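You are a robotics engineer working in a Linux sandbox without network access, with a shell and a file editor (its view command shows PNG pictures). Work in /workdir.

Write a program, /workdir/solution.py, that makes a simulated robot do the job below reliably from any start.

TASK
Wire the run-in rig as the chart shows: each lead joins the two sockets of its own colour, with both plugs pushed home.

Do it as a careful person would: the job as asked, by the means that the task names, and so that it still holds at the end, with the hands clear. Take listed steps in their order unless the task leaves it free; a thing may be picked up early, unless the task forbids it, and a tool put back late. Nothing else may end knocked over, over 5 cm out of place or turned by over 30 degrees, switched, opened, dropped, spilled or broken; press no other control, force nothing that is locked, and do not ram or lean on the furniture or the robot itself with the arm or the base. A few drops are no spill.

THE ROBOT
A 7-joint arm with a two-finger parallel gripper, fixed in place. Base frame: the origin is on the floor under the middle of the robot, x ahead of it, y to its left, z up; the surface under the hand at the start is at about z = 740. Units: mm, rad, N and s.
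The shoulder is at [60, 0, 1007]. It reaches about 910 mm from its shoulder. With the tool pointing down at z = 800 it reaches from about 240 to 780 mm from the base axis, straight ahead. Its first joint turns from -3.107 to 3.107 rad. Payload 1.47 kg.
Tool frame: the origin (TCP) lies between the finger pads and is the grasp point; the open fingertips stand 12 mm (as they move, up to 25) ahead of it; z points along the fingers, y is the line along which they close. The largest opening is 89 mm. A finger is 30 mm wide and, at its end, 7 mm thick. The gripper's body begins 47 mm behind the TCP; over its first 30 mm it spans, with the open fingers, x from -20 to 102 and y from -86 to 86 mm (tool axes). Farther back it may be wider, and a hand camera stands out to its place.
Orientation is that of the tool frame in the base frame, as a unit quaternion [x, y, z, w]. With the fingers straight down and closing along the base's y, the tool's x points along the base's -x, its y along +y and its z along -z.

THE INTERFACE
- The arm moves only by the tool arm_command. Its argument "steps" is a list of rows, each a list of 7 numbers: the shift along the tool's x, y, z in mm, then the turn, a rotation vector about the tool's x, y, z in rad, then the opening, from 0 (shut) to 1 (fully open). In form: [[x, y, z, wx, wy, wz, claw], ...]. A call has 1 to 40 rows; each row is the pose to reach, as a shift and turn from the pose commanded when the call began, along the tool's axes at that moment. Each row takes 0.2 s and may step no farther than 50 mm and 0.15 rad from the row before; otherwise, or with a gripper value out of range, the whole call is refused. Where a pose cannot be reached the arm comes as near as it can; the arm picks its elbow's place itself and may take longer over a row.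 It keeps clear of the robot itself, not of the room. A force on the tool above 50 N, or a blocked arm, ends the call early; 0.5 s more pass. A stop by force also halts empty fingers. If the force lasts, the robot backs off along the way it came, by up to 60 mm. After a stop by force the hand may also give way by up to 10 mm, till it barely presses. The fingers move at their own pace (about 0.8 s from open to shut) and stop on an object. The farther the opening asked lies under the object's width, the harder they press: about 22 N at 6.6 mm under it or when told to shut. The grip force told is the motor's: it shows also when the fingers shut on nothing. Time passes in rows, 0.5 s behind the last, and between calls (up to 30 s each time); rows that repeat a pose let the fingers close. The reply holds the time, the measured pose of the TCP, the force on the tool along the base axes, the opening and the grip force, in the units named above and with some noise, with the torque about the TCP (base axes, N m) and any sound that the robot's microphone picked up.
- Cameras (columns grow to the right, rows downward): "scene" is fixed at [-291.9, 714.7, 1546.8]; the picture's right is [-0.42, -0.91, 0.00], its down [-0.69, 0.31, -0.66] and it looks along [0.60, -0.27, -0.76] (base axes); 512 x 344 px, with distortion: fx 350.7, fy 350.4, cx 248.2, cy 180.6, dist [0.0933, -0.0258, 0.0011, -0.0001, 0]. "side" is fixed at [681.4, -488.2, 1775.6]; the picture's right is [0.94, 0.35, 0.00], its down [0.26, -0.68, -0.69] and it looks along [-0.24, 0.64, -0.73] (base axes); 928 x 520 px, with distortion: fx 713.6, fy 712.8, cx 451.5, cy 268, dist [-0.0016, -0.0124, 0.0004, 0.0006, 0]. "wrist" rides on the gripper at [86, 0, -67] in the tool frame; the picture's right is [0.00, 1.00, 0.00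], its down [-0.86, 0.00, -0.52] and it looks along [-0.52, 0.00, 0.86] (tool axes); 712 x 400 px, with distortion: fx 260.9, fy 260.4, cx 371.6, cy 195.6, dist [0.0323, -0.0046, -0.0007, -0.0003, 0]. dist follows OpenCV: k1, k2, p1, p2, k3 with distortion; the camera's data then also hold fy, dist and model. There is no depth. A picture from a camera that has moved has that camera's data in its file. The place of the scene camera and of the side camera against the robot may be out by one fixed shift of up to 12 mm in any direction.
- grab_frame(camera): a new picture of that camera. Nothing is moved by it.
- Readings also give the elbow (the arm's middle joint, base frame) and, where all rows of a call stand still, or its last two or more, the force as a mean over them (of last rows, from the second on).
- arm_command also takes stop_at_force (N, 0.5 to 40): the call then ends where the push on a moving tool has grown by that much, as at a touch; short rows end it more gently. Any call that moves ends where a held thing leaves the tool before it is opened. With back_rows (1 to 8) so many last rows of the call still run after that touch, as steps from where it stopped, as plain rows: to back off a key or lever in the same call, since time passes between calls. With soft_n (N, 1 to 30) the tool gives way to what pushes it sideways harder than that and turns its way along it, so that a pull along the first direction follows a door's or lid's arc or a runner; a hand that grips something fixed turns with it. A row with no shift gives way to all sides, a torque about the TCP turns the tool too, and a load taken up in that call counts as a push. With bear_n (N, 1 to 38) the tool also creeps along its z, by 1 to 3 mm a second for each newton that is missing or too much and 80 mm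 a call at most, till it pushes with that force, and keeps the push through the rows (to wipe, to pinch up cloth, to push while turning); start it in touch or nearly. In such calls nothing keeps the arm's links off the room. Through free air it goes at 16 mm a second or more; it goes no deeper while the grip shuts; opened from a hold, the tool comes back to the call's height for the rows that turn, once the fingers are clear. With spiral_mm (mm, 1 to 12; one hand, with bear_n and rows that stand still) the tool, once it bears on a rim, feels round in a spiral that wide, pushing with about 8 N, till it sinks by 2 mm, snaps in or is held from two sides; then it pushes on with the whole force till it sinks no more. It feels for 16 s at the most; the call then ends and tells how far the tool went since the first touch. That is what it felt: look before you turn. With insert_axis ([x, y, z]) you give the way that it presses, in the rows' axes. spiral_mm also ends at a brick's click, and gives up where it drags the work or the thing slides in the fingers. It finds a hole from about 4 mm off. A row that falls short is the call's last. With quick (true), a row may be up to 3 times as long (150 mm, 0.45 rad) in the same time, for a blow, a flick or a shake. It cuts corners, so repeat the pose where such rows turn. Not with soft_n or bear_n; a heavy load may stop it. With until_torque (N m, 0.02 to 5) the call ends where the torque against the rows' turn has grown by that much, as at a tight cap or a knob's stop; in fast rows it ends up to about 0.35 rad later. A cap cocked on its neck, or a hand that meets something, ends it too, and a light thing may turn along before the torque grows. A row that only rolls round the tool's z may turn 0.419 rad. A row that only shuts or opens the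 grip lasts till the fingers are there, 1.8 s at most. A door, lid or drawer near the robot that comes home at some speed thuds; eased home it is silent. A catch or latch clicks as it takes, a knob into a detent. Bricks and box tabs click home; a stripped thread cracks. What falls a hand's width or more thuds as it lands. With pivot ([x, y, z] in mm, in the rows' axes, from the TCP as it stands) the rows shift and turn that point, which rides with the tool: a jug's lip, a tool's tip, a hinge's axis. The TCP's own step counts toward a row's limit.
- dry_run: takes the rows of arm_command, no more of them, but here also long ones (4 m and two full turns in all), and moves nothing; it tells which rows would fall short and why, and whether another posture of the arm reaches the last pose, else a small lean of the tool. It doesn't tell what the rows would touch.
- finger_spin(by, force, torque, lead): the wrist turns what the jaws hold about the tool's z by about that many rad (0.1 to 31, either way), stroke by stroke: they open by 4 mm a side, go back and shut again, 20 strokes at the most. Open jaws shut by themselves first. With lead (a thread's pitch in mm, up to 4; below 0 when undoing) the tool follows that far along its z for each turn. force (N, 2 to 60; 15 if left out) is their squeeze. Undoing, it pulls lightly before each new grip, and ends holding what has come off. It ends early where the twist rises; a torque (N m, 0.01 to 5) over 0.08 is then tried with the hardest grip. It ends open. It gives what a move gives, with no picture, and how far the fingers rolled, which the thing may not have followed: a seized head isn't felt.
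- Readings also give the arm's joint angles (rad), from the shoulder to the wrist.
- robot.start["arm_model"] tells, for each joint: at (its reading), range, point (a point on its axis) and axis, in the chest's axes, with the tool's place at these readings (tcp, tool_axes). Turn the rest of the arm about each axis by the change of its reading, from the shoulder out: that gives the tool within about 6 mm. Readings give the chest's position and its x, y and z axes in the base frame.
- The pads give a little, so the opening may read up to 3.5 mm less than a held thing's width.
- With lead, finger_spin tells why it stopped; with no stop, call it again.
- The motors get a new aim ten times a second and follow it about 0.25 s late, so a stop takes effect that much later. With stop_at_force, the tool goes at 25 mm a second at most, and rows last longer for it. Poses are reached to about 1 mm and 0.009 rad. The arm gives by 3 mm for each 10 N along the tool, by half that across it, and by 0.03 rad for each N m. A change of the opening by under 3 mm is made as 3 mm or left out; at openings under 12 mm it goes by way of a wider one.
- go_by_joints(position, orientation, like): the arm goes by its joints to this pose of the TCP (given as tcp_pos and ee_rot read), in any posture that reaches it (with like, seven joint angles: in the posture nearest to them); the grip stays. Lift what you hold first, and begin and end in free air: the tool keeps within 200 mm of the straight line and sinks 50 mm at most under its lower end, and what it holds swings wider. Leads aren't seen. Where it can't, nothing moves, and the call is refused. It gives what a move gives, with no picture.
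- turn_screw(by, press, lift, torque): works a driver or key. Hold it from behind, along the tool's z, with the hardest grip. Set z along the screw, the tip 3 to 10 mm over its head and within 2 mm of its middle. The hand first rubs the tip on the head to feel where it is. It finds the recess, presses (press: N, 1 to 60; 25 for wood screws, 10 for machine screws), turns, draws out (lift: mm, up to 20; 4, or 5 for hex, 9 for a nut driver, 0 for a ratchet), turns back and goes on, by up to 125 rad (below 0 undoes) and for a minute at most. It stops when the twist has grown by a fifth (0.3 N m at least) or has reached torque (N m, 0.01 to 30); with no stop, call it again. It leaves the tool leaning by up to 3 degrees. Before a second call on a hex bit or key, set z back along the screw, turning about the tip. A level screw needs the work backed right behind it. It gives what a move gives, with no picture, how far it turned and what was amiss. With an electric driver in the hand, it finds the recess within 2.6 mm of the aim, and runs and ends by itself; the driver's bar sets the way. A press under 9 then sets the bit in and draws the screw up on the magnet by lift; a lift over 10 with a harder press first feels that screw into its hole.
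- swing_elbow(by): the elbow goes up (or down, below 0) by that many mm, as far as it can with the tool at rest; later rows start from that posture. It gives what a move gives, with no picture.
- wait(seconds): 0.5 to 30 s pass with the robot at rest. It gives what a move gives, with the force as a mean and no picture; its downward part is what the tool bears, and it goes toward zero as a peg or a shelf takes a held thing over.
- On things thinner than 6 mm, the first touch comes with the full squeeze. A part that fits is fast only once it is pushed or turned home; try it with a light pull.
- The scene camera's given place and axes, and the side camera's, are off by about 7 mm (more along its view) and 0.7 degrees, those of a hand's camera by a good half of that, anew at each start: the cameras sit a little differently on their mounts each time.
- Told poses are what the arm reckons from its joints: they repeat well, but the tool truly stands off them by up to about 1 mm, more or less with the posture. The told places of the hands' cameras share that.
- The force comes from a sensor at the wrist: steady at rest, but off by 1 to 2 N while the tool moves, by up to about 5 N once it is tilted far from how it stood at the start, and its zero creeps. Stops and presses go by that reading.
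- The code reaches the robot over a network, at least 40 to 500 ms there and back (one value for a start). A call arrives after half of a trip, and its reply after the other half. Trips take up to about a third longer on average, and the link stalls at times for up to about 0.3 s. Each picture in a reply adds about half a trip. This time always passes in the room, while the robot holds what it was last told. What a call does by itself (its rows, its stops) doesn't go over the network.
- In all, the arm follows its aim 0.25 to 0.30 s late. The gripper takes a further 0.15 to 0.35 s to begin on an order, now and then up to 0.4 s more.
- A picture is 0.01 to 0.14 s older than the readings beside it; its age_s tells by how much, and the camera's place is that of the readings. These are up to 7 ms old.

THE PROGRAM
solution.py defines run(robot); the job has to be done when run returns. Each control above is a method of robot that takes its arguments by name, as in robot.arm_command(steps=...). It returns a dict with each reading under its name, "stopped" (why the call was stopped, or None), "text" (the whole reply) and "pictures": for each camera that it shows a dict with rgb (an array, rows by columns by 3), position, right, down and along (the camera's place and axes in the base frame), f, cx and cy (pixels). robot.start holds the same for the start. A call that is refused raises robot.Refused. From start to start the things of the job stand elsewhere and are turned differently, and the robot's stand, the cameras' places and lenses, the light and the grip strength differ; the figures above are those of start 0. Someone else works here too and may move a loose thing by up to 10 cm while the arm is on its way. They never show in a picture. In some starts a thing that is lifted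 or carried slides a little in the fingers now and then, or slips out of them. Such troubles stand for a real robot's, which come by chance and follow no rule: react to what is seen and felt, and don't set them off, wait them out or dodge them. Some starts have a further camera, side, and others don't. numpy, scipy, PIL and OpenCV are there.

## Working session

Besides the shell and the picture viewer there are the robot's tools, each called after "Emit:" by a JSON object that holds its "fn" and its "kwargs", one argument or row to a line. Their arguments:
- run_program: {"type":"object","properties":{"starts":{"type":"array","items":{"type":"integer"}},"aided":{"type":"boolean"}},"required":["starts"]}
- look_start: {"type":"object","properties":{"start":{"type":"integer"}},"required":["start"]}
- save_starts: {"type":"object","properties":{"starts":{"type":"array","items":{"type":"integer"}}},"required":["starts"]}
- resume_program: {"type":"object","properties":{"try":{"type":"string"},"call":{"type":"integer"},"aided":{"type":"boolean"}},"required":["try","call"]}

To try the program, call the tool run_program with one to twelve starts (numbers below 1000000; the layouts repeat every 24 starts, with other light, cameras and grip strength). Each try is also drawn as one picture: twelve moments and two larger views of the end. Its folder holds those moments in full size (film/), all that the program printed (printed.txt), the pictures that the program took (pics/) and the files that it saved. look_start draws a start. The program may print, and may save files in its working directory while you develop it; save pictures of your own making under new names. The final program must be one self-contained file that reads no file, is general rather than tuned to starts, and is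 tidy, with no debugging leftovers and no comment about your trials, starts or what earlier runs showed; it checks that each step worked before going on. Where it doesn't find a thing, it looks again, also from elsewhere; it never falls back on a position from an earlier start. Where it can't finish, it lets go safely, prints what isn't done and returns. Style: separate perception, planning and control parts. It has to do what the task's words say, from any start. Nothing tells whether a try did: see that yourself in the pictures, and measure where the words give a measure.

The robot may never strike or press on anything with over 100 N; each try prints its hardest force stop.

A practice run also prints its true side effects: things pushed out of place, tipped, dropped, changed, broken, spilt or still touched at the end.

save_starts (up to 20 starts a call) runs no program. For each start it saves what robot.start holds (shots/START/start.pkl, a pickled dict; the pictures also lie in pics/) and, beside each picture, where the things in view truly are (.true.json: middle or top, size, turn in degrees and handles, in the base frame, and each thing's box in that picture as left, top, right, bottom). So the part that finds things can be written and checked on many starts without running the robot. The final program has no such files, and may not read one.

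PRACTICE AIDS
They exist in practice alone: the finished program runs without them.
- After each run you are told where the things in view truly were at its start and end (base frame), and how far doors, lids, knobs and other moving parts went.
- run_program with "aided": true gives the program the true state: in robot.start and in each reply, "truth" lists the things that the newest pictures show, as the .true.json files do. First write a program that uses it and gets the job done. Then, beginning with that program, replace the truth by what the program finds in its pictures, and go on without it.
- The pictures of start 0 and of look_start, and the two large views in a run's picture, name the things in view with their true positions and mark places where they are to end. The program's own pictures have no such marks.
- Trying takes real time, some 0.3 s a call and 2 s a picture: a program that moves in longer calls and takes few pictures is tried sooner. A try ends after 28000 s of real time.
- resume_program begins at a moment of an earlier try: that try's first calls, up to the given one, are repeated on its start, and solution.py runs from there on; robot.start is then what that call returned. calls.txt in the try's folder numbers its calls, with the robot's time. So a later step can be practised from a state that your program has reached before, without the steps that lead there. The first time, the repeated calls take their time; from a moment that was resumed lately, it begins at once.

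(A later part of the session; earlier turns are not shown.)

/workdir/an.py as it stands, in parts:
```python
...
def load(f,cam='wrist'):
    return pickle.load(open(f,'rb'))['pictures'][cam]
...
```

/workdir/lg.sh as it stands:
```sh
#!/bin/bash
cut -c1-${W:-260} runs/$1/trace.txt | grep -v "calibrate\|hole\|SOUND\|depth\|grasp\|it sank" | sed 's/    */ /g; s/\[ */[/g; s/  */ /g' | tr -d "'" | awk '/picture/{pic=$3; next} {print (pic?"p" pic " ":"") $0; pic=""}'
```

Emit:
{"fn": "run_program", "kwargs": {
  "starts": [73,76,77,78,79,80,81,82],
  "aided": true
}}

```text
start 73: the program ran to its end; ended at 720 s after 456 calls; force stops 0; side effects: none; picture: runs/015_start73/film.png
truly, at the start (base frame, mm): red lead middle [175.0, 447.0, 744.0]; red plug middle [116.0, 553.0, 746.0], turned 1.0 degrees; red plug middle [236.0, 531.0, 746.0], turned 2.0 degrees; black lead middle [206.0, 475.0, 743.0]; black plug middle [211.0, 588.0, 746.0], turned -34.0 degrees; black plug middle [306.0, 522.0, 746.0], turned -33.0 degrees; yellow lead middle [307.0, 411.0, 743.0]; yellow plug middle [368.0, 513.0, 746.0], turned -70.0 degrees; yellow plug middle [407.0, 403.0, 746.0], turned -70.0 degrees; green lead middle [308.0, 260.0, 742.0]; green plug middle [323.0, 371.0, 747.0], turned -39.0 degrees; green plug middle [413.0, 299.0, 746.0], turned -39.0 degrees; blue lead middle [579.0, 188.0, 743.0]; blue plug middle [658.0, 267.0, 746.0], turned -76.0 degrees; blue plug middle [686.0, 154.0, 746.0], turned -76.0 degrees
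truly, at the end (base frame, mm): red lead middle [266.0, 456.0, 760.0]; red plug middle [185.0, 507.0, 747.0], turned 0.0 degrees; red plug middle [362.0, 568.0, 786.0], turned -45.0 degrees; black lead middle [206.0, 475.0, 743.0]; black plug middle [211.0, 588.0, 746.0], turned -34.0 degrees; black plug middle [306.0, 522.0, 746.0], turned -33.0 degrees; yellow lead middle [461.0, 345.0, 775.0]; yellow plug middle [458.0, 473.0, 786.0], turned -45.0 degrees; yellow plug middle [570.0, 361.0, 786.0], turned -45.0 degrees; green lead middle [476.0, 327.0, 772.0]; green plug middle [484.0, 446.0, 786.0], turned -45.0 degrees; green plug middle [596.0, 335.0, 786.0], turned -45.0 degrees; blue lead middle [579.0, 188.0, 743.0]; blue plug middle [658.0, 267.0, 746.0], turned -76.0 degrees; blue plug middle [686.0, 154.0, 746.0], turned -76.0 degrees
Trying again: missed a blue plug
Trying again: could not get over a plug
Trying again: could not get over a plug
Trying again: could not get over a plug
Trying again: could not get over a plug
Trying again: could not get over a plug
Trying again: could not get over a plug
Trying again: could not get over a plug
Trying again: could not get over a plug
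Trying again: could not get over a plug
Trying again: could not get over a plug
Trying again: could not get over a plug
Trying again: could not get over a plug
Trying again: could not get over a plug
Trying again: could not get over a plug
Trying again: could not get over a plug
Trying again: could not get over a plug
Trying again: could not get over a plug
Trying again: could not get over a plug
Trying again: could not get over a plug
Trying again: could not get over a plug
Trying again: could not get over a plug
Trying again: could not get over a plug
Trying again: could not get over a plug
Trying again: could not get over a plug
Trying again: could not get over a plug
Trying again: could not get over a plug
Trying again: could not get over a plug
Trying again: could not get over a plug
Trying again: could not get over a plug
Trying again: could not get over a plug
Trying again: could not get over a plug
Trying again: could not get over a plug
Trying again: could not get over a plug
Trying again: could not get over a plug
Trying again: could not get over a plug
Trying again: could not get over a plug
Trying again: could not get over a plug
Trying again: could not get over a plug
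Trying again: could not get over a plug
Trying again: could not get over a plug
Trying again: could not get over a plug
Trying again: could not get over a plug
Trying again: could not get over a plug
Trying again: could not get over a plug
Trying again: could not get over a plug
Trying again: could not get over a plug
Trying again: could not get over a plug
Trying again: could not get over a plug
Trying again: could not get over a plug
Trying again: could not get over a plug
Trying again: could not get over a plug
Trying again: could not get over a plug
Trying again: could not get over a plug
Not done: red socket 1 of 10 has no plug; black socket 2 of 10 has no plug; black socket 4 of 10 has no plug; blue socket 7 of 10 has no plug; blue socket 10 of 10 has no plug

start 76: the program ran to its end; ended at 1031 s after 365 calls; force stops 0; side effects: none; picture: runs/015_start76/film.png
truly, at the start (base frame, mm): red lead middle [207.0, 352.0, 743.0]; red plug middle [255.0, 453.0, 746.0], turned -57.0 degrees; red plug middle [320.0, 352.0, 747.0], turned -60.0 degrees; black lead middle [349.0, 331.0, 743.0]; black plug middle [329.0, 441.0, 746.0], turned -21.0 degrees; black plug middle [437.0, 399.0, 746.0], turned -21.0 degrees; yellow lead middle [539.0, 183.0, 743.0]; yellow plug middle [548.0, 279.0, 746.0], turned -28.0 degrees; yellow plug middle [651.0, 225.0, 746.0], turned -28.0 degrees; green lead middle [541.0, 24.0, 743.0]; green plug middle [531.0, 136.0, 746.0], turned -26.0 degrees; green plug middle [635.0, 85.0, 746.0], turned -26.0 degrees; blue lead middle [743.0, 15.0, 743.0]; blue plug middle [809.0, 105.0, 746.0], turned -68.0 degrees; blue plug middle [853.0, -2.0, 746.0], turned -68.0 degrees
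truly, at the end (base frame, mm): red lead middle [379.0, 356.0, 771.0]; red plug middle [387.0, 472.0, 786.0], turned -45.0 degrees; red plug middle [468.0, 390.0, 786.0], turned -45.0 degrees; black lead middle [387.0, 344.0, 765.0]; black plug middle [413.0, 446.0, 786.0], turned -45.0 degrees; black plug middle [495.0, 365.0, 786.0], turned -45.0 degrees; yellow lead middle [549.0, 191.0, 771.0]; yellow plug middle [564.0, 296.0, 786.0], turned -45.0 degrees; yellow plug middle [676.0, 184.0, 786.0], turned -45.0 degrees; green lead middle [582.0, 150.0, 772.0]; green plug middle [590.0, 270.0, 786.0], turned -45.0 degrees; green plug middle [702.0, 158.0, 786.0], turned -45.0 degrees; blue lead middle [609.0, 123.0, 774.0]; blue plug middle [617.0, 243.0, 786.0], turned -45.0 degrees; blue plug middle [728.0, 132.0, 786.0], turned -45.0 degrees
Trying again: could not get over a plug
Trying again: a blue plug is not where it was seen
Trying again: a black plug is not where it was seen
Trying again: a black plug is not where it was seen
Trying again: no way to grip a black plug
Trying again: could not get over a plug
Trying again: could not get over a plug
Trying again: missed a black plug
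Trying again: a black plug is not where it was seen
Trying again: a black plug is not where it was seen
Trying again: a plug slipped out of the fingers
All ten plugs are home.

start 77: the program ran to its end; ended at 1133 s after 518 calls; force stops 0; side effects: none; picture: runs/015_start77/film.png
truly, at the start (base frame, mm): red lead middle [169.0, 402.0, 742.0]; red plug middle [177.0, 513.0, 746.0], turned -35.0 degrees; red plug middle [271.0, 446.0, 746.0], turned -35.0 degrees; black lead middle [249.0, 499.0, 743.0]; black plug middle [279.0, 585.0, 746.0], turned -45.0 degrees; black plug middle [361.0, 503.0, 746.0], turned -45.0 degrees; yellow lead middle [424.0, 240.0, 744.0]; yellow plug middle [466.0, 343.0, 746.0], turned -53.0 degrees; yellow plug middle [536.0, 251.0, 747.0], turned -54.0 degrees; green lead middle [489.0, 240.0, 743.0]; green plug middle [528.0, 346.0, 746.0], turned -51.0 degrees; green plug middle [600.0, 255.0, 746.0], turned -52.0 degrees; blue lead middle [692.0, 55.0, 743.0]; blue plug middle [675.0, 165.0, 746.0], turned -22.0 degrees; blue plug middle [782.0, 121.0, 746.0], turned -22.0 degrees
truly, at the end (base frame, mm): red lead middle [331.0, 472.0, 768.0]; red plug middle [352.0, 579.0, 786.0], turned -45.0 degrees; red plug middle [433.0, 497.0, 786.0], turned -45.0 degrees; black lead middle [350.0, 458.0, 771.0]; black plug middle [378.0, 552.0, 786.0], turned -45.0 degrees; black plug middle [459.0, 471.0, 786.0], turned -45.0 degrees; yellow lead middle [521.0, 282.0, 773.0]; yellow plug middle [529.0, 402.0, 786.0], turned -45.0 degrees; yellow plug middle [640.0, 290.0, 786.0], turned -45.0 degrees; green lead middle [429.0, 312.0, 757.0]; green plug middle [554.0, 375.0, 786.0], turned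 -46.0 degrees; green plug middle [446.0, 334.0, 746.0], turned -52.0 degrees; blue lead middle [577.0, 235.0, 773.0]; blue plug middle [693.0, 238.0, 786.0], turned -45.0 degrees; blue plug middle [581.0, 349.0, 786.0], turned -45.0 degrees
Trying again: could not get over a plug
Trying again: could not get over a plug
Trying again: could not get over a plug
Trying again: could not get over a plug
Trying again: could not get over a plug
Trying again: could not get over a plug
Trying again: could not get over a plug
Trying again: could not get over a plug
Trying again: could not get over a plug
Trying again: could not get over a plug
Trying again: could not get over a plug
Trying again: could not get over a plug
Trying again: could not get over a plug
Trying again: could not get over a plug
Trying again: could not get over a plug
Trying again: could not get over a plug
Trying again: could not get over a plug
Trying again: could not get over a plug
Trying again: could not get over a plug
Trying again: could not get over a plug
Trying again: could not get over a plug
Trying again: could not get over a plug
Trying again: could not get over a plug
Trying again: could not get over a plug
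Trying again: could not get over a plug
Trying again: could not get over a plug
Trying again: could not get over a plug
Trying again: could not get over a plug
Trying again: could not get over a plug
Trying again: could not get over a plug
Trying again: could not get over a plug
Trying again: could not get over a plug
Trying again: could not get over a plug
Trying again: could not get over a plug
Trying again: could not get over a plug
Trying again: could not get over a plug
Trying again: could not get over a plug
Trying again: could not get over a plug
Trying again: could not get over a plug
Trying again: could not get over a plug
Trying again: could not get over a plug
Trying again: could not get over a plug
Trying again: could not get over a plug
Trying again: could not get over a plug
Trying again: could not get over a plug
Trying again: could not get over a plug
Trying again: could not get over a plug
Not done: green socket 9 of 10 has no plug

start 78: the program ran to its end; ended at 727 s after 260 calls; force stops 0; side effects: none; picture: runs/015_start78/film.png
truly, at the start (base frame, mm): red lead middle [194.0, 585.0, 743.0]; red plug middle [155.0, 690.0, 746.0], turned -11.0 degrees; red plug middle [269.0, 668.0, 746.0], turned -11.0 degrees; black lead middle [301.0, 428.0, 743.0]; black plug middle [292.0, 540.0, 746.0], turned -27.0 degrees; black plug middle [396.0, 487.0, 746.0], turned -27.0 degrees; yellow lead middle [440.0, 243.0, 743.0]; yellow plug middle [488.0, 344.0, 746.0], turned -57.0 degrees; yellow plug middle [551.0, 246.0, 746.0], turned -57.0 degrees; green lead middle [345.0, 205.0, 740.0]; green plug middle [385.0, 309.0, 746.0], turned -52.0 degrees; green plug middle [457.0, 218.0, 747.0], turned -52.0 degrees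; blue lead middle [680.0, 53.0, 743.0]; blue plug middle [711.0, 160.0, 746.0], turned -47.0 degrees; blue plug middle [790.0, 75.0, 746.0], turned -47.0 degrees
truly, at the end (base frame, mm): red lead middle [326.0, 471.0, 772.0]; red plug middle [352.0, 579.0, 786.0], turned -45.0 degrees; red plug middle [433.0, 497.0, 786.0], turned -45.0 degrees; black lead middle [352.0, 445.0, 770.0]; black plug middle [378.0, 552.0, 786.0], turned -45.0 degrees; black plug middle [459.0, 471.0, 786.0], turned -45.0 degrees; yellow lead middle [521.0, 283.0, 770.0]; yellow plug middle [529.0, 402.0, 786.0], turned -45.0 degrees; yellow plug middle [641.0, 290.0, 786.0], turned -45.0 degrees; green lead middle [545.0, 258.0, 773.0]; green plug middle [555.0, 376.0, 786.0], turned -45.0 degrees; green plug middle [667.0, 264.0, 786.0], turned -45.0 degrees; blue lead middle [572.0, 231.0, 771.0]; blue plug middle [581.0, 349.0, 786.0], turned -45.0 degrees; blue plug middle [693.0, 238.0, 786.0], turned -45.0 degrees
Trying again: could not get over a plug
All ten plugs are home.

start 79: the program ran to its end; ended at 758 s after 270 calls; force stops 0; side effects: none; picture: runs/015_start79/film.png
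truly, at the start (base frame, mm): red lead middle [192.0, 342.0, 743.0]; red plug middle [145.0, 443.0, 746.0], turned -6.0 degrees; red plug middle [260.0, 431.0, 746.0], turned -6.0 degrees; black lead middle [412.0, 192.0, 743.0]; black plug middle [371.0, 294.0, 746.0], turned -10.0 degrees; black plug middle [485.0, 280.0, 746.0], turned -12.0 degrees; yellow lead middle [439.0, 221.0, 744.0]; yellow plug middle [457.0, 332.0, 746.0], turned -40.0 degrees; yellow plug middle [545.0, 256.0, 746.0], turned -39.0 degrees; green lead middle [548.0, 102.0, 743.0]; green plug middle [577.0, 210.0, 746.0], turned -46.0 degrees; green plug middle [657.0, 126.0, 746.0], turned -46.0 degrees; blue lead middle [714.0, -29.0, 743.0]; blue plug middle [700.0, 82.0, 746.0], turned -24.0 degrees; blue plug middle [806.0, 34.0, 746.0], turned -24.0 degrees
truly, at the end (base frame, mm): red lead middle [388.0, 423.0, 827.0]; red plug middle [387.0, 472.0, 786.0], turned -45.0 degrees; red plug middle [469.0, 391.0, 786.0], turned -45.0 degrees; black lead middle [388.0, 339.0, 772.0]; black plug middle [413.0, 446.0, 786.0], turned -45.0 degrees; black plug middle [495.0, 365.0, 786.0], turned -45.0 degrees; yellow lead middle [551.0, 185.0, 778.0]; yellow plug middle [564.0, 296.0, 786.0], turned -45.0 degrees; yellow plug middle [675.0, 184.0, 786.0], turned -45.0 degrees; green lead middle [580.0, 151.0, 774.0]; green plug middle [590.0, 270.0, 786.0], turned -45.0 degrees; green plug middle [702.0, 158.0, 786.0], turned -45.0 degrees; blue lead middle [607.0, 123.0, 781.0]; blue plug middle [616.0, 243.0, 786.0], turned -45.0 degrees; blue plug middle [728.0, 132.0, 786.0], turned -45.0 degrees
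Trying again: a yellow plug is not where it was seen
Trying again: a yellow plug is not where it was seen
Trying again: a yellow plug is not where it was seen
Trying again: a yellow plug is not where it was seen
Trying again: a plug slipped out of the fingers
Trying again: a yellow plug is not where it was seen
All ten plugs are home.

start 80: the program ran to its end; ended at 842 s after 314 calls; force stops 1, the hardest at 96 N; side effects: none; picture: runs/015_start80/film.png
truly, at the start (base frame, mm): red lead middle [89.0, 590.0, 743.0]; red plug middle [126.0, 695.0, 746.0], turned -50.0 degrees; red plug middle [200.0, 606.0, 746.0], turned -50.0 degrees; black lead middle [211.0, 431.0, 743.0]; black plug middle [254.0, 535.0, 746.0], turned -53.0 degrees; black plug middle [323.0, 442.0, 746.0], turned -53.0 degrees; yellow lead middle [355.0, 291.0, 743.0]; yellow plug middle [354.0, 402.0, 746.0], turned -28.0 degrees; yellow plug middle [456.0, 346.0, 746.0], turned -33.0 degrees; green lead middle [383.0, 275.0, 744.0]; green plug middle [400.0, 385.0, 746.0], turned -39.0 degrees; green plug middle [489.0, 311.0, 746.0], turned -41.0 degrees; blue lead middle [564.0, 173.0, 743.0]; blue plug middle [552.0, 284.0, 746.0], turned -25.0 degrees; blue plug middle [657.0, 235.0, 746.0], turned -25.0 degrees
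truly, at the end (base frame, mm): red lead middle [289.0, 507.0, 781.0]; red plug middle [317.0, 614.0, 786.0], turned -45.0 degrees; red plug middle [398.0, 533.0, 786.0], turned -45.0 degrees; black lead middle [337.0, 479.0, 776.0]; black plug middle [343.0, 588.0, 786.0], turned -45.0 degrees; black plug middle [424.0, 506.0, 786.0], turned -45.0 degrees; yellow lead middle [507.0, 310.0, 776.0]; yellow plug middle [493.0, 437.0, 786.0], turned -45.0 degrees; yellow plug middle [605.0, 325.0, 786.0], turned -45.0 degrees; green lead middle [547.0, 294.0, 784.0]; green plug middle [519.0, 410.0, 786.0], turned -44.0 degrees; green plug middle [631.0, 299.0, 786.0], turned 87.0 degrees; blue lead middle [539.0, 266.0, 770.0]; blue plug middle [545.0, 385.0, 786.0], turned -45.0 degrees; blue plug middle [657.0, 273.0, 786.0], turned -45.0 degrees
Trying again: missed a green plug
Trying again: missed a green plug
Trying again: missed a green plug
Trying again: missed a green plug
All ten plugs are home.

start 81: the program ran to its end; ended at 664 s after 238 calls; force stops 0; side effects: none; picture: runs/015_start81/film.png
truly, at the start (base frame, mm): red lead middle [104.0, 576.0, 743.0]; red plug middle [65.0, 681.0, 746.0], turned -10.0 degrees; red plug middle [179.0, 660.0, 746.0], turned -10.0 degrees; black lead middle [231.0, 391.0, 743.0]; black plug middle [247.0, 502.0, 746.0], turned -40.0 degrees; black plug middle [337.0, 428.0, 746.0], turned -40.0 degrees; yellow lead middle [411.0, 266.0, 743.0]; yellow plug middle [414.0, 373.0, 746.0], turned -28.0 degrees; yellow plug middle [516.0, 318.0, 746.0], turned -28.0 degrees; green lead middle [342.0, 202.0, 743.0]; green plug middle [368.0, 311.0, 746.0], turned -45.0 degrees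; green plug middle [450.0, 229.0, 746.0], turned -45.0 degrees; blue lead middle [622.0, 139.0, 743.0]; blue plug middle [619.0, 250.0, 746.0], turned -29.0 degrees; blue plug middle [720.0, 194.0, 746.0], turned -29.0 degrees
truly, at the end (base frame, mm): red lead middle [220.0, 507.0, 773.0]; red plug middle [246.0, 614.0, 786.0], turned -45.0 degrees; red plug middle [327.0, 533.0, 786.0], turned -45.0 degrees; black lead middle [246.0, 481.0, 771.0]; black plug middle [272.0, 588.0, 786.0], turned -45.0 degrees; black plug middle [353.0, 506.0, 786.0], turned -45.0 degrees; yellow lead middle [410.0, 323.0, 771.0]; yellow plug middle [423.0, 437.0, 786.0], turned -45.0 degrees; yellow plug middle [534.0, 325.0, 786.0], turned -45.0 degrees; green lead middle [440.0, 292.0, 773.0]; green plug middle [449.0, 411.0, 786.0], turned -45.0 degrees; green plug middle [561.0, 299.0, 786.0], turned -45.0 degrees; blue lead middle [472.0, 270.0, 773.0]; blue plug middle [587.0, 273.0, 786.0], turned -45.0 degrees; blue plug middle [475.0, 385.0, 786.0], turned -45.0 degrees
All ten plugs are home.

start 82: the program ran to its end; ended at 1202 s after 392 calls; force stops 0; side effects: ri blue lead b is still touched; picture: runs/015_start82/film.png
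truly, at the start (base frame, mm): red lead middle [153.0, 635.0, 743.0]; red plug middle [198.0, 737.0, 746.0], turned -55.0 degrees; red plug middle [265.0, 642.0, 746.0], turned -55.0 degrees; black lead middle [210.0, 417.0, 743.0]; black plug middle [278.0, 506.0, 746.0], turned -69.0 degrees; black plug middle [320.0, 398.0, 746.0], turned -69.0 degrees; yellow lead middle [388.0, 303.0, 743.0]; yellow plug middle [424.0, 408.0, 746.0], turned -50.0 degrees; yellow plug middle [499.0, 319.0, 746.0], turned -50.0 degrees; green lead middle [419.0, 226.0, 744.0]; green plug middle [457.0, 331.0, 746.0], turned -50.0 degrees; green plug middle [530.0, 241.0, 746.0], turned -51.0 degrees; blue lead middle [525.0, 144.0, 743.0]; blue plug middle [608.0, 218.0, 746.0], turned -79.0 degrees; blue plug middle [630.0, 104.0, 746.0], turned -79.0 degrees
truly, at the end (base frame, mm): red lead middle [290.0, 436.0, 773.0]; red plug middle [316.0, 543.0, 786.0], turned -45.0 degrees; red plug middle [398.0, 462.0, 786.0], turned -45.0 degrees; black lead middle [317.0, 410.0, 771.0]; black plug middle [343.0, 517.0, 786.0], turned -45.0 degrees; black plug middle [424.0, 436.0, 786.0], turned -45.0 degrees; yellow lead middle [485.0, 247.0, 773.0]; yellow plug middle [493.0, 366.0, 786.0], turned -45.0 degrees; yellow plug middle [605.0, 255.0, 786.0], turned -45.0 degrees; green lead middle [511.0, 221.0, 771.0]; green plug middle [520.0, 340.0, 786.0], turned -45.0 degrees; green plug middle [631.0, 229.0, 786.0], turned -45.0 degrees; blue lead middle [528.0, 123.0, 796.0]; blue plug middle [657.0, 202.0, 786.0], turned -45.0 degrees; blue plug middle [508.0, 114.0, 815.0], turned -4.0 degrees
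Trying again: a red plug is not where it was seen
Trying again: missed a blue plug
Trying again: missed a blue plug
Trying again: missed a blue plug
Trying again: missed a blue plug
Trying again: missed a blue plug
Trying again: missed a blue plug
Trying again: missed a blue plug
Trying again: missed a blue plug
Trying again: missed a blue plug
Trying again: missed a blue plug
Traceback (most recent call last):
  File "solution.py", line 1751, in run
    _W[0] = Wiring(rec); undone = _W[0].do()
                                  ~~~~~~~~^^
  File "solution.py", line 1672, in do
    self.work()
    ~~~~~~~~~^^
  File "solution.py", line 1656, in work
    self.wire(*move)
    ~~~~~~~~~^^^^^^^
  File "solution.py", line 1622, in wire
    if not self.insert(socket, held):
           ~~~~~~~~~~~^^^^^^^^^^^^^^
  File "solution.py", line 1539, in insert
    if not self.carry(before.at_height(rig.bench_z + CARRY_HEIGHT), before):
           ~~~~~~~~~~^^^^^^^^^^^^^^^^^^^^^^^^^^^^^^^^^^^^^^^^^^^^^^^^^^^^^^
  File "solution.py", line 1454, in carry
    arrived = self.arm.move(*waypoints, guard=7, rest=0)
  File "solution.py", line 1249, in move
    reply = self.robot.arm_command(steps=[self.aim.step_to(pose).tolist() + [self.claw] for pose in part], **options)
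  File "solution.py", line 1704, in call
    if _T[0] - s.start['t'] > LIMIT: raise TimeoutError('watchdog')
                                     ^^^^^^^^^^^^^^^^^^^^^^^^^^^^^^
TimeoutError: watchdog
```

```bash
cd /workdir; cat > t_calls.py <<'E'
import pickle,sys,numpy as np
from scipy.spatial.transform import Rotation as R
np.set_printoptions(precision=0,suppress=True,linewidth=200)
L=pickle.load(open(f'/workdir/runs/{sys.argv[1]}/log.pkl','rb'))
for i in range(int(sys.argv[2]),int(sys.argv[3])):
    n,kw,r=L[i]
    if isinstance(r,str): print(i,n,'REFUSED',r[:100])
    elif 'tcp_pos' in r:
        M=R.from_quat(r['ee_rot']).as_matrix(); st=np.array(kw.get('steps',[[0]*7]))
        print(i,n[:3],r['t'],np.array(r['tcp_pos']),'h%.0f l%.0f'%(np.degrees(np.arctan2(-M[1,0],-M[0,0])),np.degrees(np.arccos(min(-M[2,2],1)))),'F',np.array(r['contact_force']),round(r['opening']),len(st),st[-1,:3],'g',kw.get('stop_at_force'),'J',np.round(np.array(r['joint angles']),1).tolist(),(r['stopped'] or '')[:60],'SHORT'*('out of reach' in r['text']))
E
./lg.sh 015_start73 | grep -n -m1 -B14 "could not get" | cut -c1-200
```

```text
65- 346.8 shut 12.8
66- 350.7 set down [-180. 180. 6.5] h0
67- 357.6 SHORT call 124
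68- 366.4 SHORT call 127
69- 368.8 SHORT call 129
70-p27  370.5 loose *red [-180.4 208. 6.8] h45 0.98 | *bla [-86.1 133.2 6.7] h12 0.97 | *bla [-106.4 246.9 6.7] h12 0.93 ; kept 2
71- 370.5 MOVE (red, [-180.4 208. 6.8] h45, 0.98, 0) [red>bla]
72- 370.5 pick (body, set 8, 21.0, 1.5, lean 0, direct, , 0.7 1.1 1.9, [0.7 -3. ])
73- 374.1 SHORT call 132
74- 376.7 SHORT call 134
75- 377.5 SHORT call 135
76- 378.3 SHORT call 136
77- 379.1 SHORT call 137
78- 379.8 SHORT call 138
79: 379.8 SETBACK could not get over a plug
```

```bash
cd /workdir && ./lg.sh 015_start80 | grep -B22 -A6 "limit at" | cut -c1-200
```

```text
 640.6 STOP call 232 force [3.1, 2.9, -4.0] 13.3
 644.2 STOP call 234 force [-0.2, -0.4, 0.6] 13.3
p46  648.0 loose *yel [-128.8 39. 7. ] h73 0.98 | *gre [-88.7 68.5 6.7] h17 0.90 ; kept 0
 648.0 MOVE (green, [-88.7 68.5 6.7] h17, 0.90, 8) [gre>yel]
 648.0 pick (body, set 8, 26.0, 5.3, lean 0, direct, , 4.0 4.0 4.0, [0. 3.])
p47  653.5 loose *gre [-89.1 68.5 6.9] h17 0.89 ; kept 1
 653.5 pick (body, set 8, 21.0, 5.3, lean 0, direct, , 2.9 3.3 3.3, [0. 3.])
 661.4 shut 3.0
p48  668.2 loose *yel [-120.8 30.7 7.1] h63 0.98 | *gre [-93. 67.2 6.6] h-142 0.63 ; kept 0
 668.2 SETBACK missed a green plug
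 668.2 MOVE (yellow, [-120.8 30.7 7.1] h63, 0.98, 4) [gre>yel]
 668.2 pick (body, set 8, 26.0, 1.5, lean 0, direct, , 0.0 0.0 0.0, [0. 2.1])
p49  679.8 loose *yel [-120.8 29.7 6.7] h63 0.99 ; kept 1
 679.8 pick (body, set 8, 26.0, 5.3, lean 0, direct, , 2.5 2.5 2.5, [0. 2.1])
 687.4 shut 12.9
p50  696.0 pin [-0.5 0. -0.8] pitch -0.9
p51  707.8 loose *gre [-84.8 74.3 7.8] h28 0.86 ; kept 0
 707.8 gap 4 -0.3
 707.8 MOVE (green, [-84.8 74.3 7.8] h28, 0.86, 8) []
 707.8 pick (body, set 8, 26.0, 5.3, lean 0, direct, , 7.0 7.0 7.0, [0. 2.8])
p52  716.5 loose *gre [-86. 73.2 6.5] h27 0.59 ; kept 0
 716.5 pick (body, set 22, 26.0, 5.3, lean 0, direct, , 4.0 6.5 6.5, [0. 2.8])
 723.1 STOP call 267 stopped in row 1: the force on the tool passed its limit at 96 N (the readings are from after the stop); the commanded pose is now the measured one [-2.1, 1.5, -0.1] 3.0
 723.1 shut 3.0
p53  730.5 loose *gre [-76.6 67.8 6.7] h16 0.91 ; kept 0
 730.5 SETBACK missed a green plug
 730.5 MOVE (green, [-76.6 67.8 6.7] h16, 0.91, 8) []
 730.5 pick (cord, set 70, 26.0, 0.8, lean 0, STAGE, , 0.0 6.4 6.4, [-0. 3.])
p54  739.2 loose *gre [-76.7 68. 6.6] h17 0.94 ; kept 0
```

```bash
cd /workdir && ls && wc -l parts/* && cat parts/p0_head.py
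```

```text
__pycache__
an.py
base.py
build.sh
lg.sh
mkresume.py
montage.py
parts
pics
rp.py
runs
shots
solution.py
start0
t_body.py
t_cal2.py
t_calerr.py
t_calls.py
t_carve.py
t_g.py
t_gap.py
t_gap2.py
t_gap3.py
t_gapdata.py
t_hand.py
t_lay.py
t_loop.py
t_pin.py
t_plan.py
t_raw.py
t_s.py
t_see.py
t_see2.py
t_sock.py
t_states.py
t_stats.py
t_tr.py
t_tug.py
t_why.py
tmp
  148 parts/p0_head.py
  702 parts/p1_see.py
  356 parts/p2_plan.py
  475 parts/p3_do.py
   76 parts/p9_dev.py
 1757 total
"""Wires the run-in rig: every lead is plugged into the two sockets of its own colour.

Perception  finds the socket row, calibrates the hand camera on it and fits a plug model to pictures.
Planning    chooses the next plug, its socket, a free grip and a posture of the arm.
Control     picks, carries, lines up, pushes home and checks each plug.
Units are mm, rad and N; places are in the base frame unless a name says otherwise.
"""
import functools
import itertools

import cv2
import numpy as np
from scipy import ndimage
from scipy.optimize import least_squares
from scipy.spatial import cKDTree
from scipy.spatial.transform import Rotation

UP = np.array([0.0, 0.0, 1.0])
COLOURS = ("red", "black", "yellow", "green", "blue")
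NOMINAL_BENCH_Z = 740.0

# The rig in its own frame: x into the socket face, y to the left, z up from the bench.
SOCKETS = (("red", 241), ("black", 204), ("red", 126), ("black", 89), ("yellow", -9),
           ("green", -46), ("blue", -83), ("yellow", -167), ("green", -204), ("blue", -241))
SOCKET_HEIGHT = 46.2
DISC_RADIUS = 10.5
RIG_BOXES = (((0, 72), (-266, 312), (0, 60)),
             ((69, 240), (-270, 314), (0, 128)),
             ((85, 240), (-262, -145), (0, 182)),
             ((220, 450), (-240, 240), (0, 270)))

# A plug in its own frame: x along the pin, from the middle of its length.
PIN_TIP, BODY_FRONT, BODY_REAR, BOOT_END = 30.0, 12.0, -18.0, -30.0
BODY_HALF, PIN_RADIUS, CORD_RADIUS = 6.5, 2.0, 2.2
PIN_LENGTH = PIN_TIP - BODY_FRONT
CORD_LENGTH = 290.0

MAX_OPENING = 88.8


# ======================================================================== geometry

def unit(v):
    return np.asarray(v, float) / np.linalg.norm(v)


def turn(rotvec):
    return cv2.Rodrigues(np.array(rotvec, float))[0]


def rotvec_of(matrix):
    return Rotation.from_matrix(matrix).as_rotvec()


def level(heading):
    return np.array([np.cos(heading), np.sin(heading), 0.0])


def heading_of(v):
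    return float(np.arctan2(v[1], v[0]))


def wrap(angle):
    return (angle + np.pi) % (2 * np.pi) - np.pi


def grid(*values):
    return np.stack(np.meshgrid(*values, indexing="ij"), -1).reshape(-1, len(values)).astype(float)


def corners(box):
    return grid(*box)


def box_distance(points, box):
    """Distance of points from an axis-parallel box; negative inside it."""
    low, high = np.array(box, float).T
    excess = np.maximum(low - points, points - high)
    return np.linalg.norm(np.maximum(excess, 0), axis=-1) + np.minimum(excess.max(-1), 0)


class Pose:
    """A frame: its origin p and its axes as the columns of R."""

    def __init__(self, p, R):
        self.p, self.R = np.array(p, float), np.array(R, float)

    @classmethod
    def lying(cls, p, heading):
        return cls(p, turn(heading * UP))

    @property
    def heading(self):
        return heading_of(self.R[:, 0])

    def __mul__(self, other):
        return Pose(self.p + self.R @ other.p, self.R @ other.R)

    def inverse(self):
        return Pose(-self.R.T @ self.p, self.R.T)

    def to_base(self, points):
        return np.asarray(points, float) @ self.R.T + self.p

    def to_local(self, points):
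        return (np.asarray(points, float) - self.p) @ self.R

    def shifted(self, shift):
        return Pose(self.p + shift, self.R)

    def at_height(self, z):
        return Pose([self.p[0], self.p[1], z], self.R)

    def nudged(self, step):
        """Moved by a shift and a rotation vector in its own axes."""
        return self * Pose(step[:3], turn(step[3:6]))

    def step_to(self, other):
        """The shift and rotation vector, in its own axes, that lead to another pose."""
        return np.r_[self.to_local(other.p), rotvec_of(self.R.T @ other.R)]

    def near(self, other, distance, angle):
        step = self.step_to(other)
        return np.linalg.norm(step[:3]) < distance and np.linalg.norm(step[3:]) < angle


def tool_pose(p, heading, lean=0.0, roll=0.0):
    """The hand pointing down with its camera looking along heading; lean tips the fingers that way."""
    forward = level(heading)
    axes = np.column_stack([-forward, np.cross(UP, forward), -UP])
    return Pose(p, axes @ turn([0, -lean, 0]) @ turn([roll, 0, 0]))


def finger_reach(opening):
    """How far the fingertips stand ahead of the TCP."""
    return float(np.interp(opening, [0, 26, 44, 66, 89], [25.6, 25.4, 23.8, 19.5, 12.0]))


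def hand_boxes(opening):
    """Boxes in the tool frame that enclose the hand, the two fingertips first."""
    half, tip = opening / 2, finger_reach(opening)
    steps = ((15.3, 7.5, 0, 21), (16, 12.5, 21, 39), (18, 22, 39, 50), (20, 28, 50, 60), (20, 36, 60, 75))
    fingers = [((-x, x), tuple(sorted((side * half, side * (half + y)))), (tip - far, tip - near))
               for x, y, near, far in steps for side in (-1, 1)]
    return fingers + [((-20, 34), (-58, 58), (-77, -50)), ((-65, 45), (-62, 62), (-220, -77)),
                      ((66, 102), (-18, 18), (-95, -47))]
```

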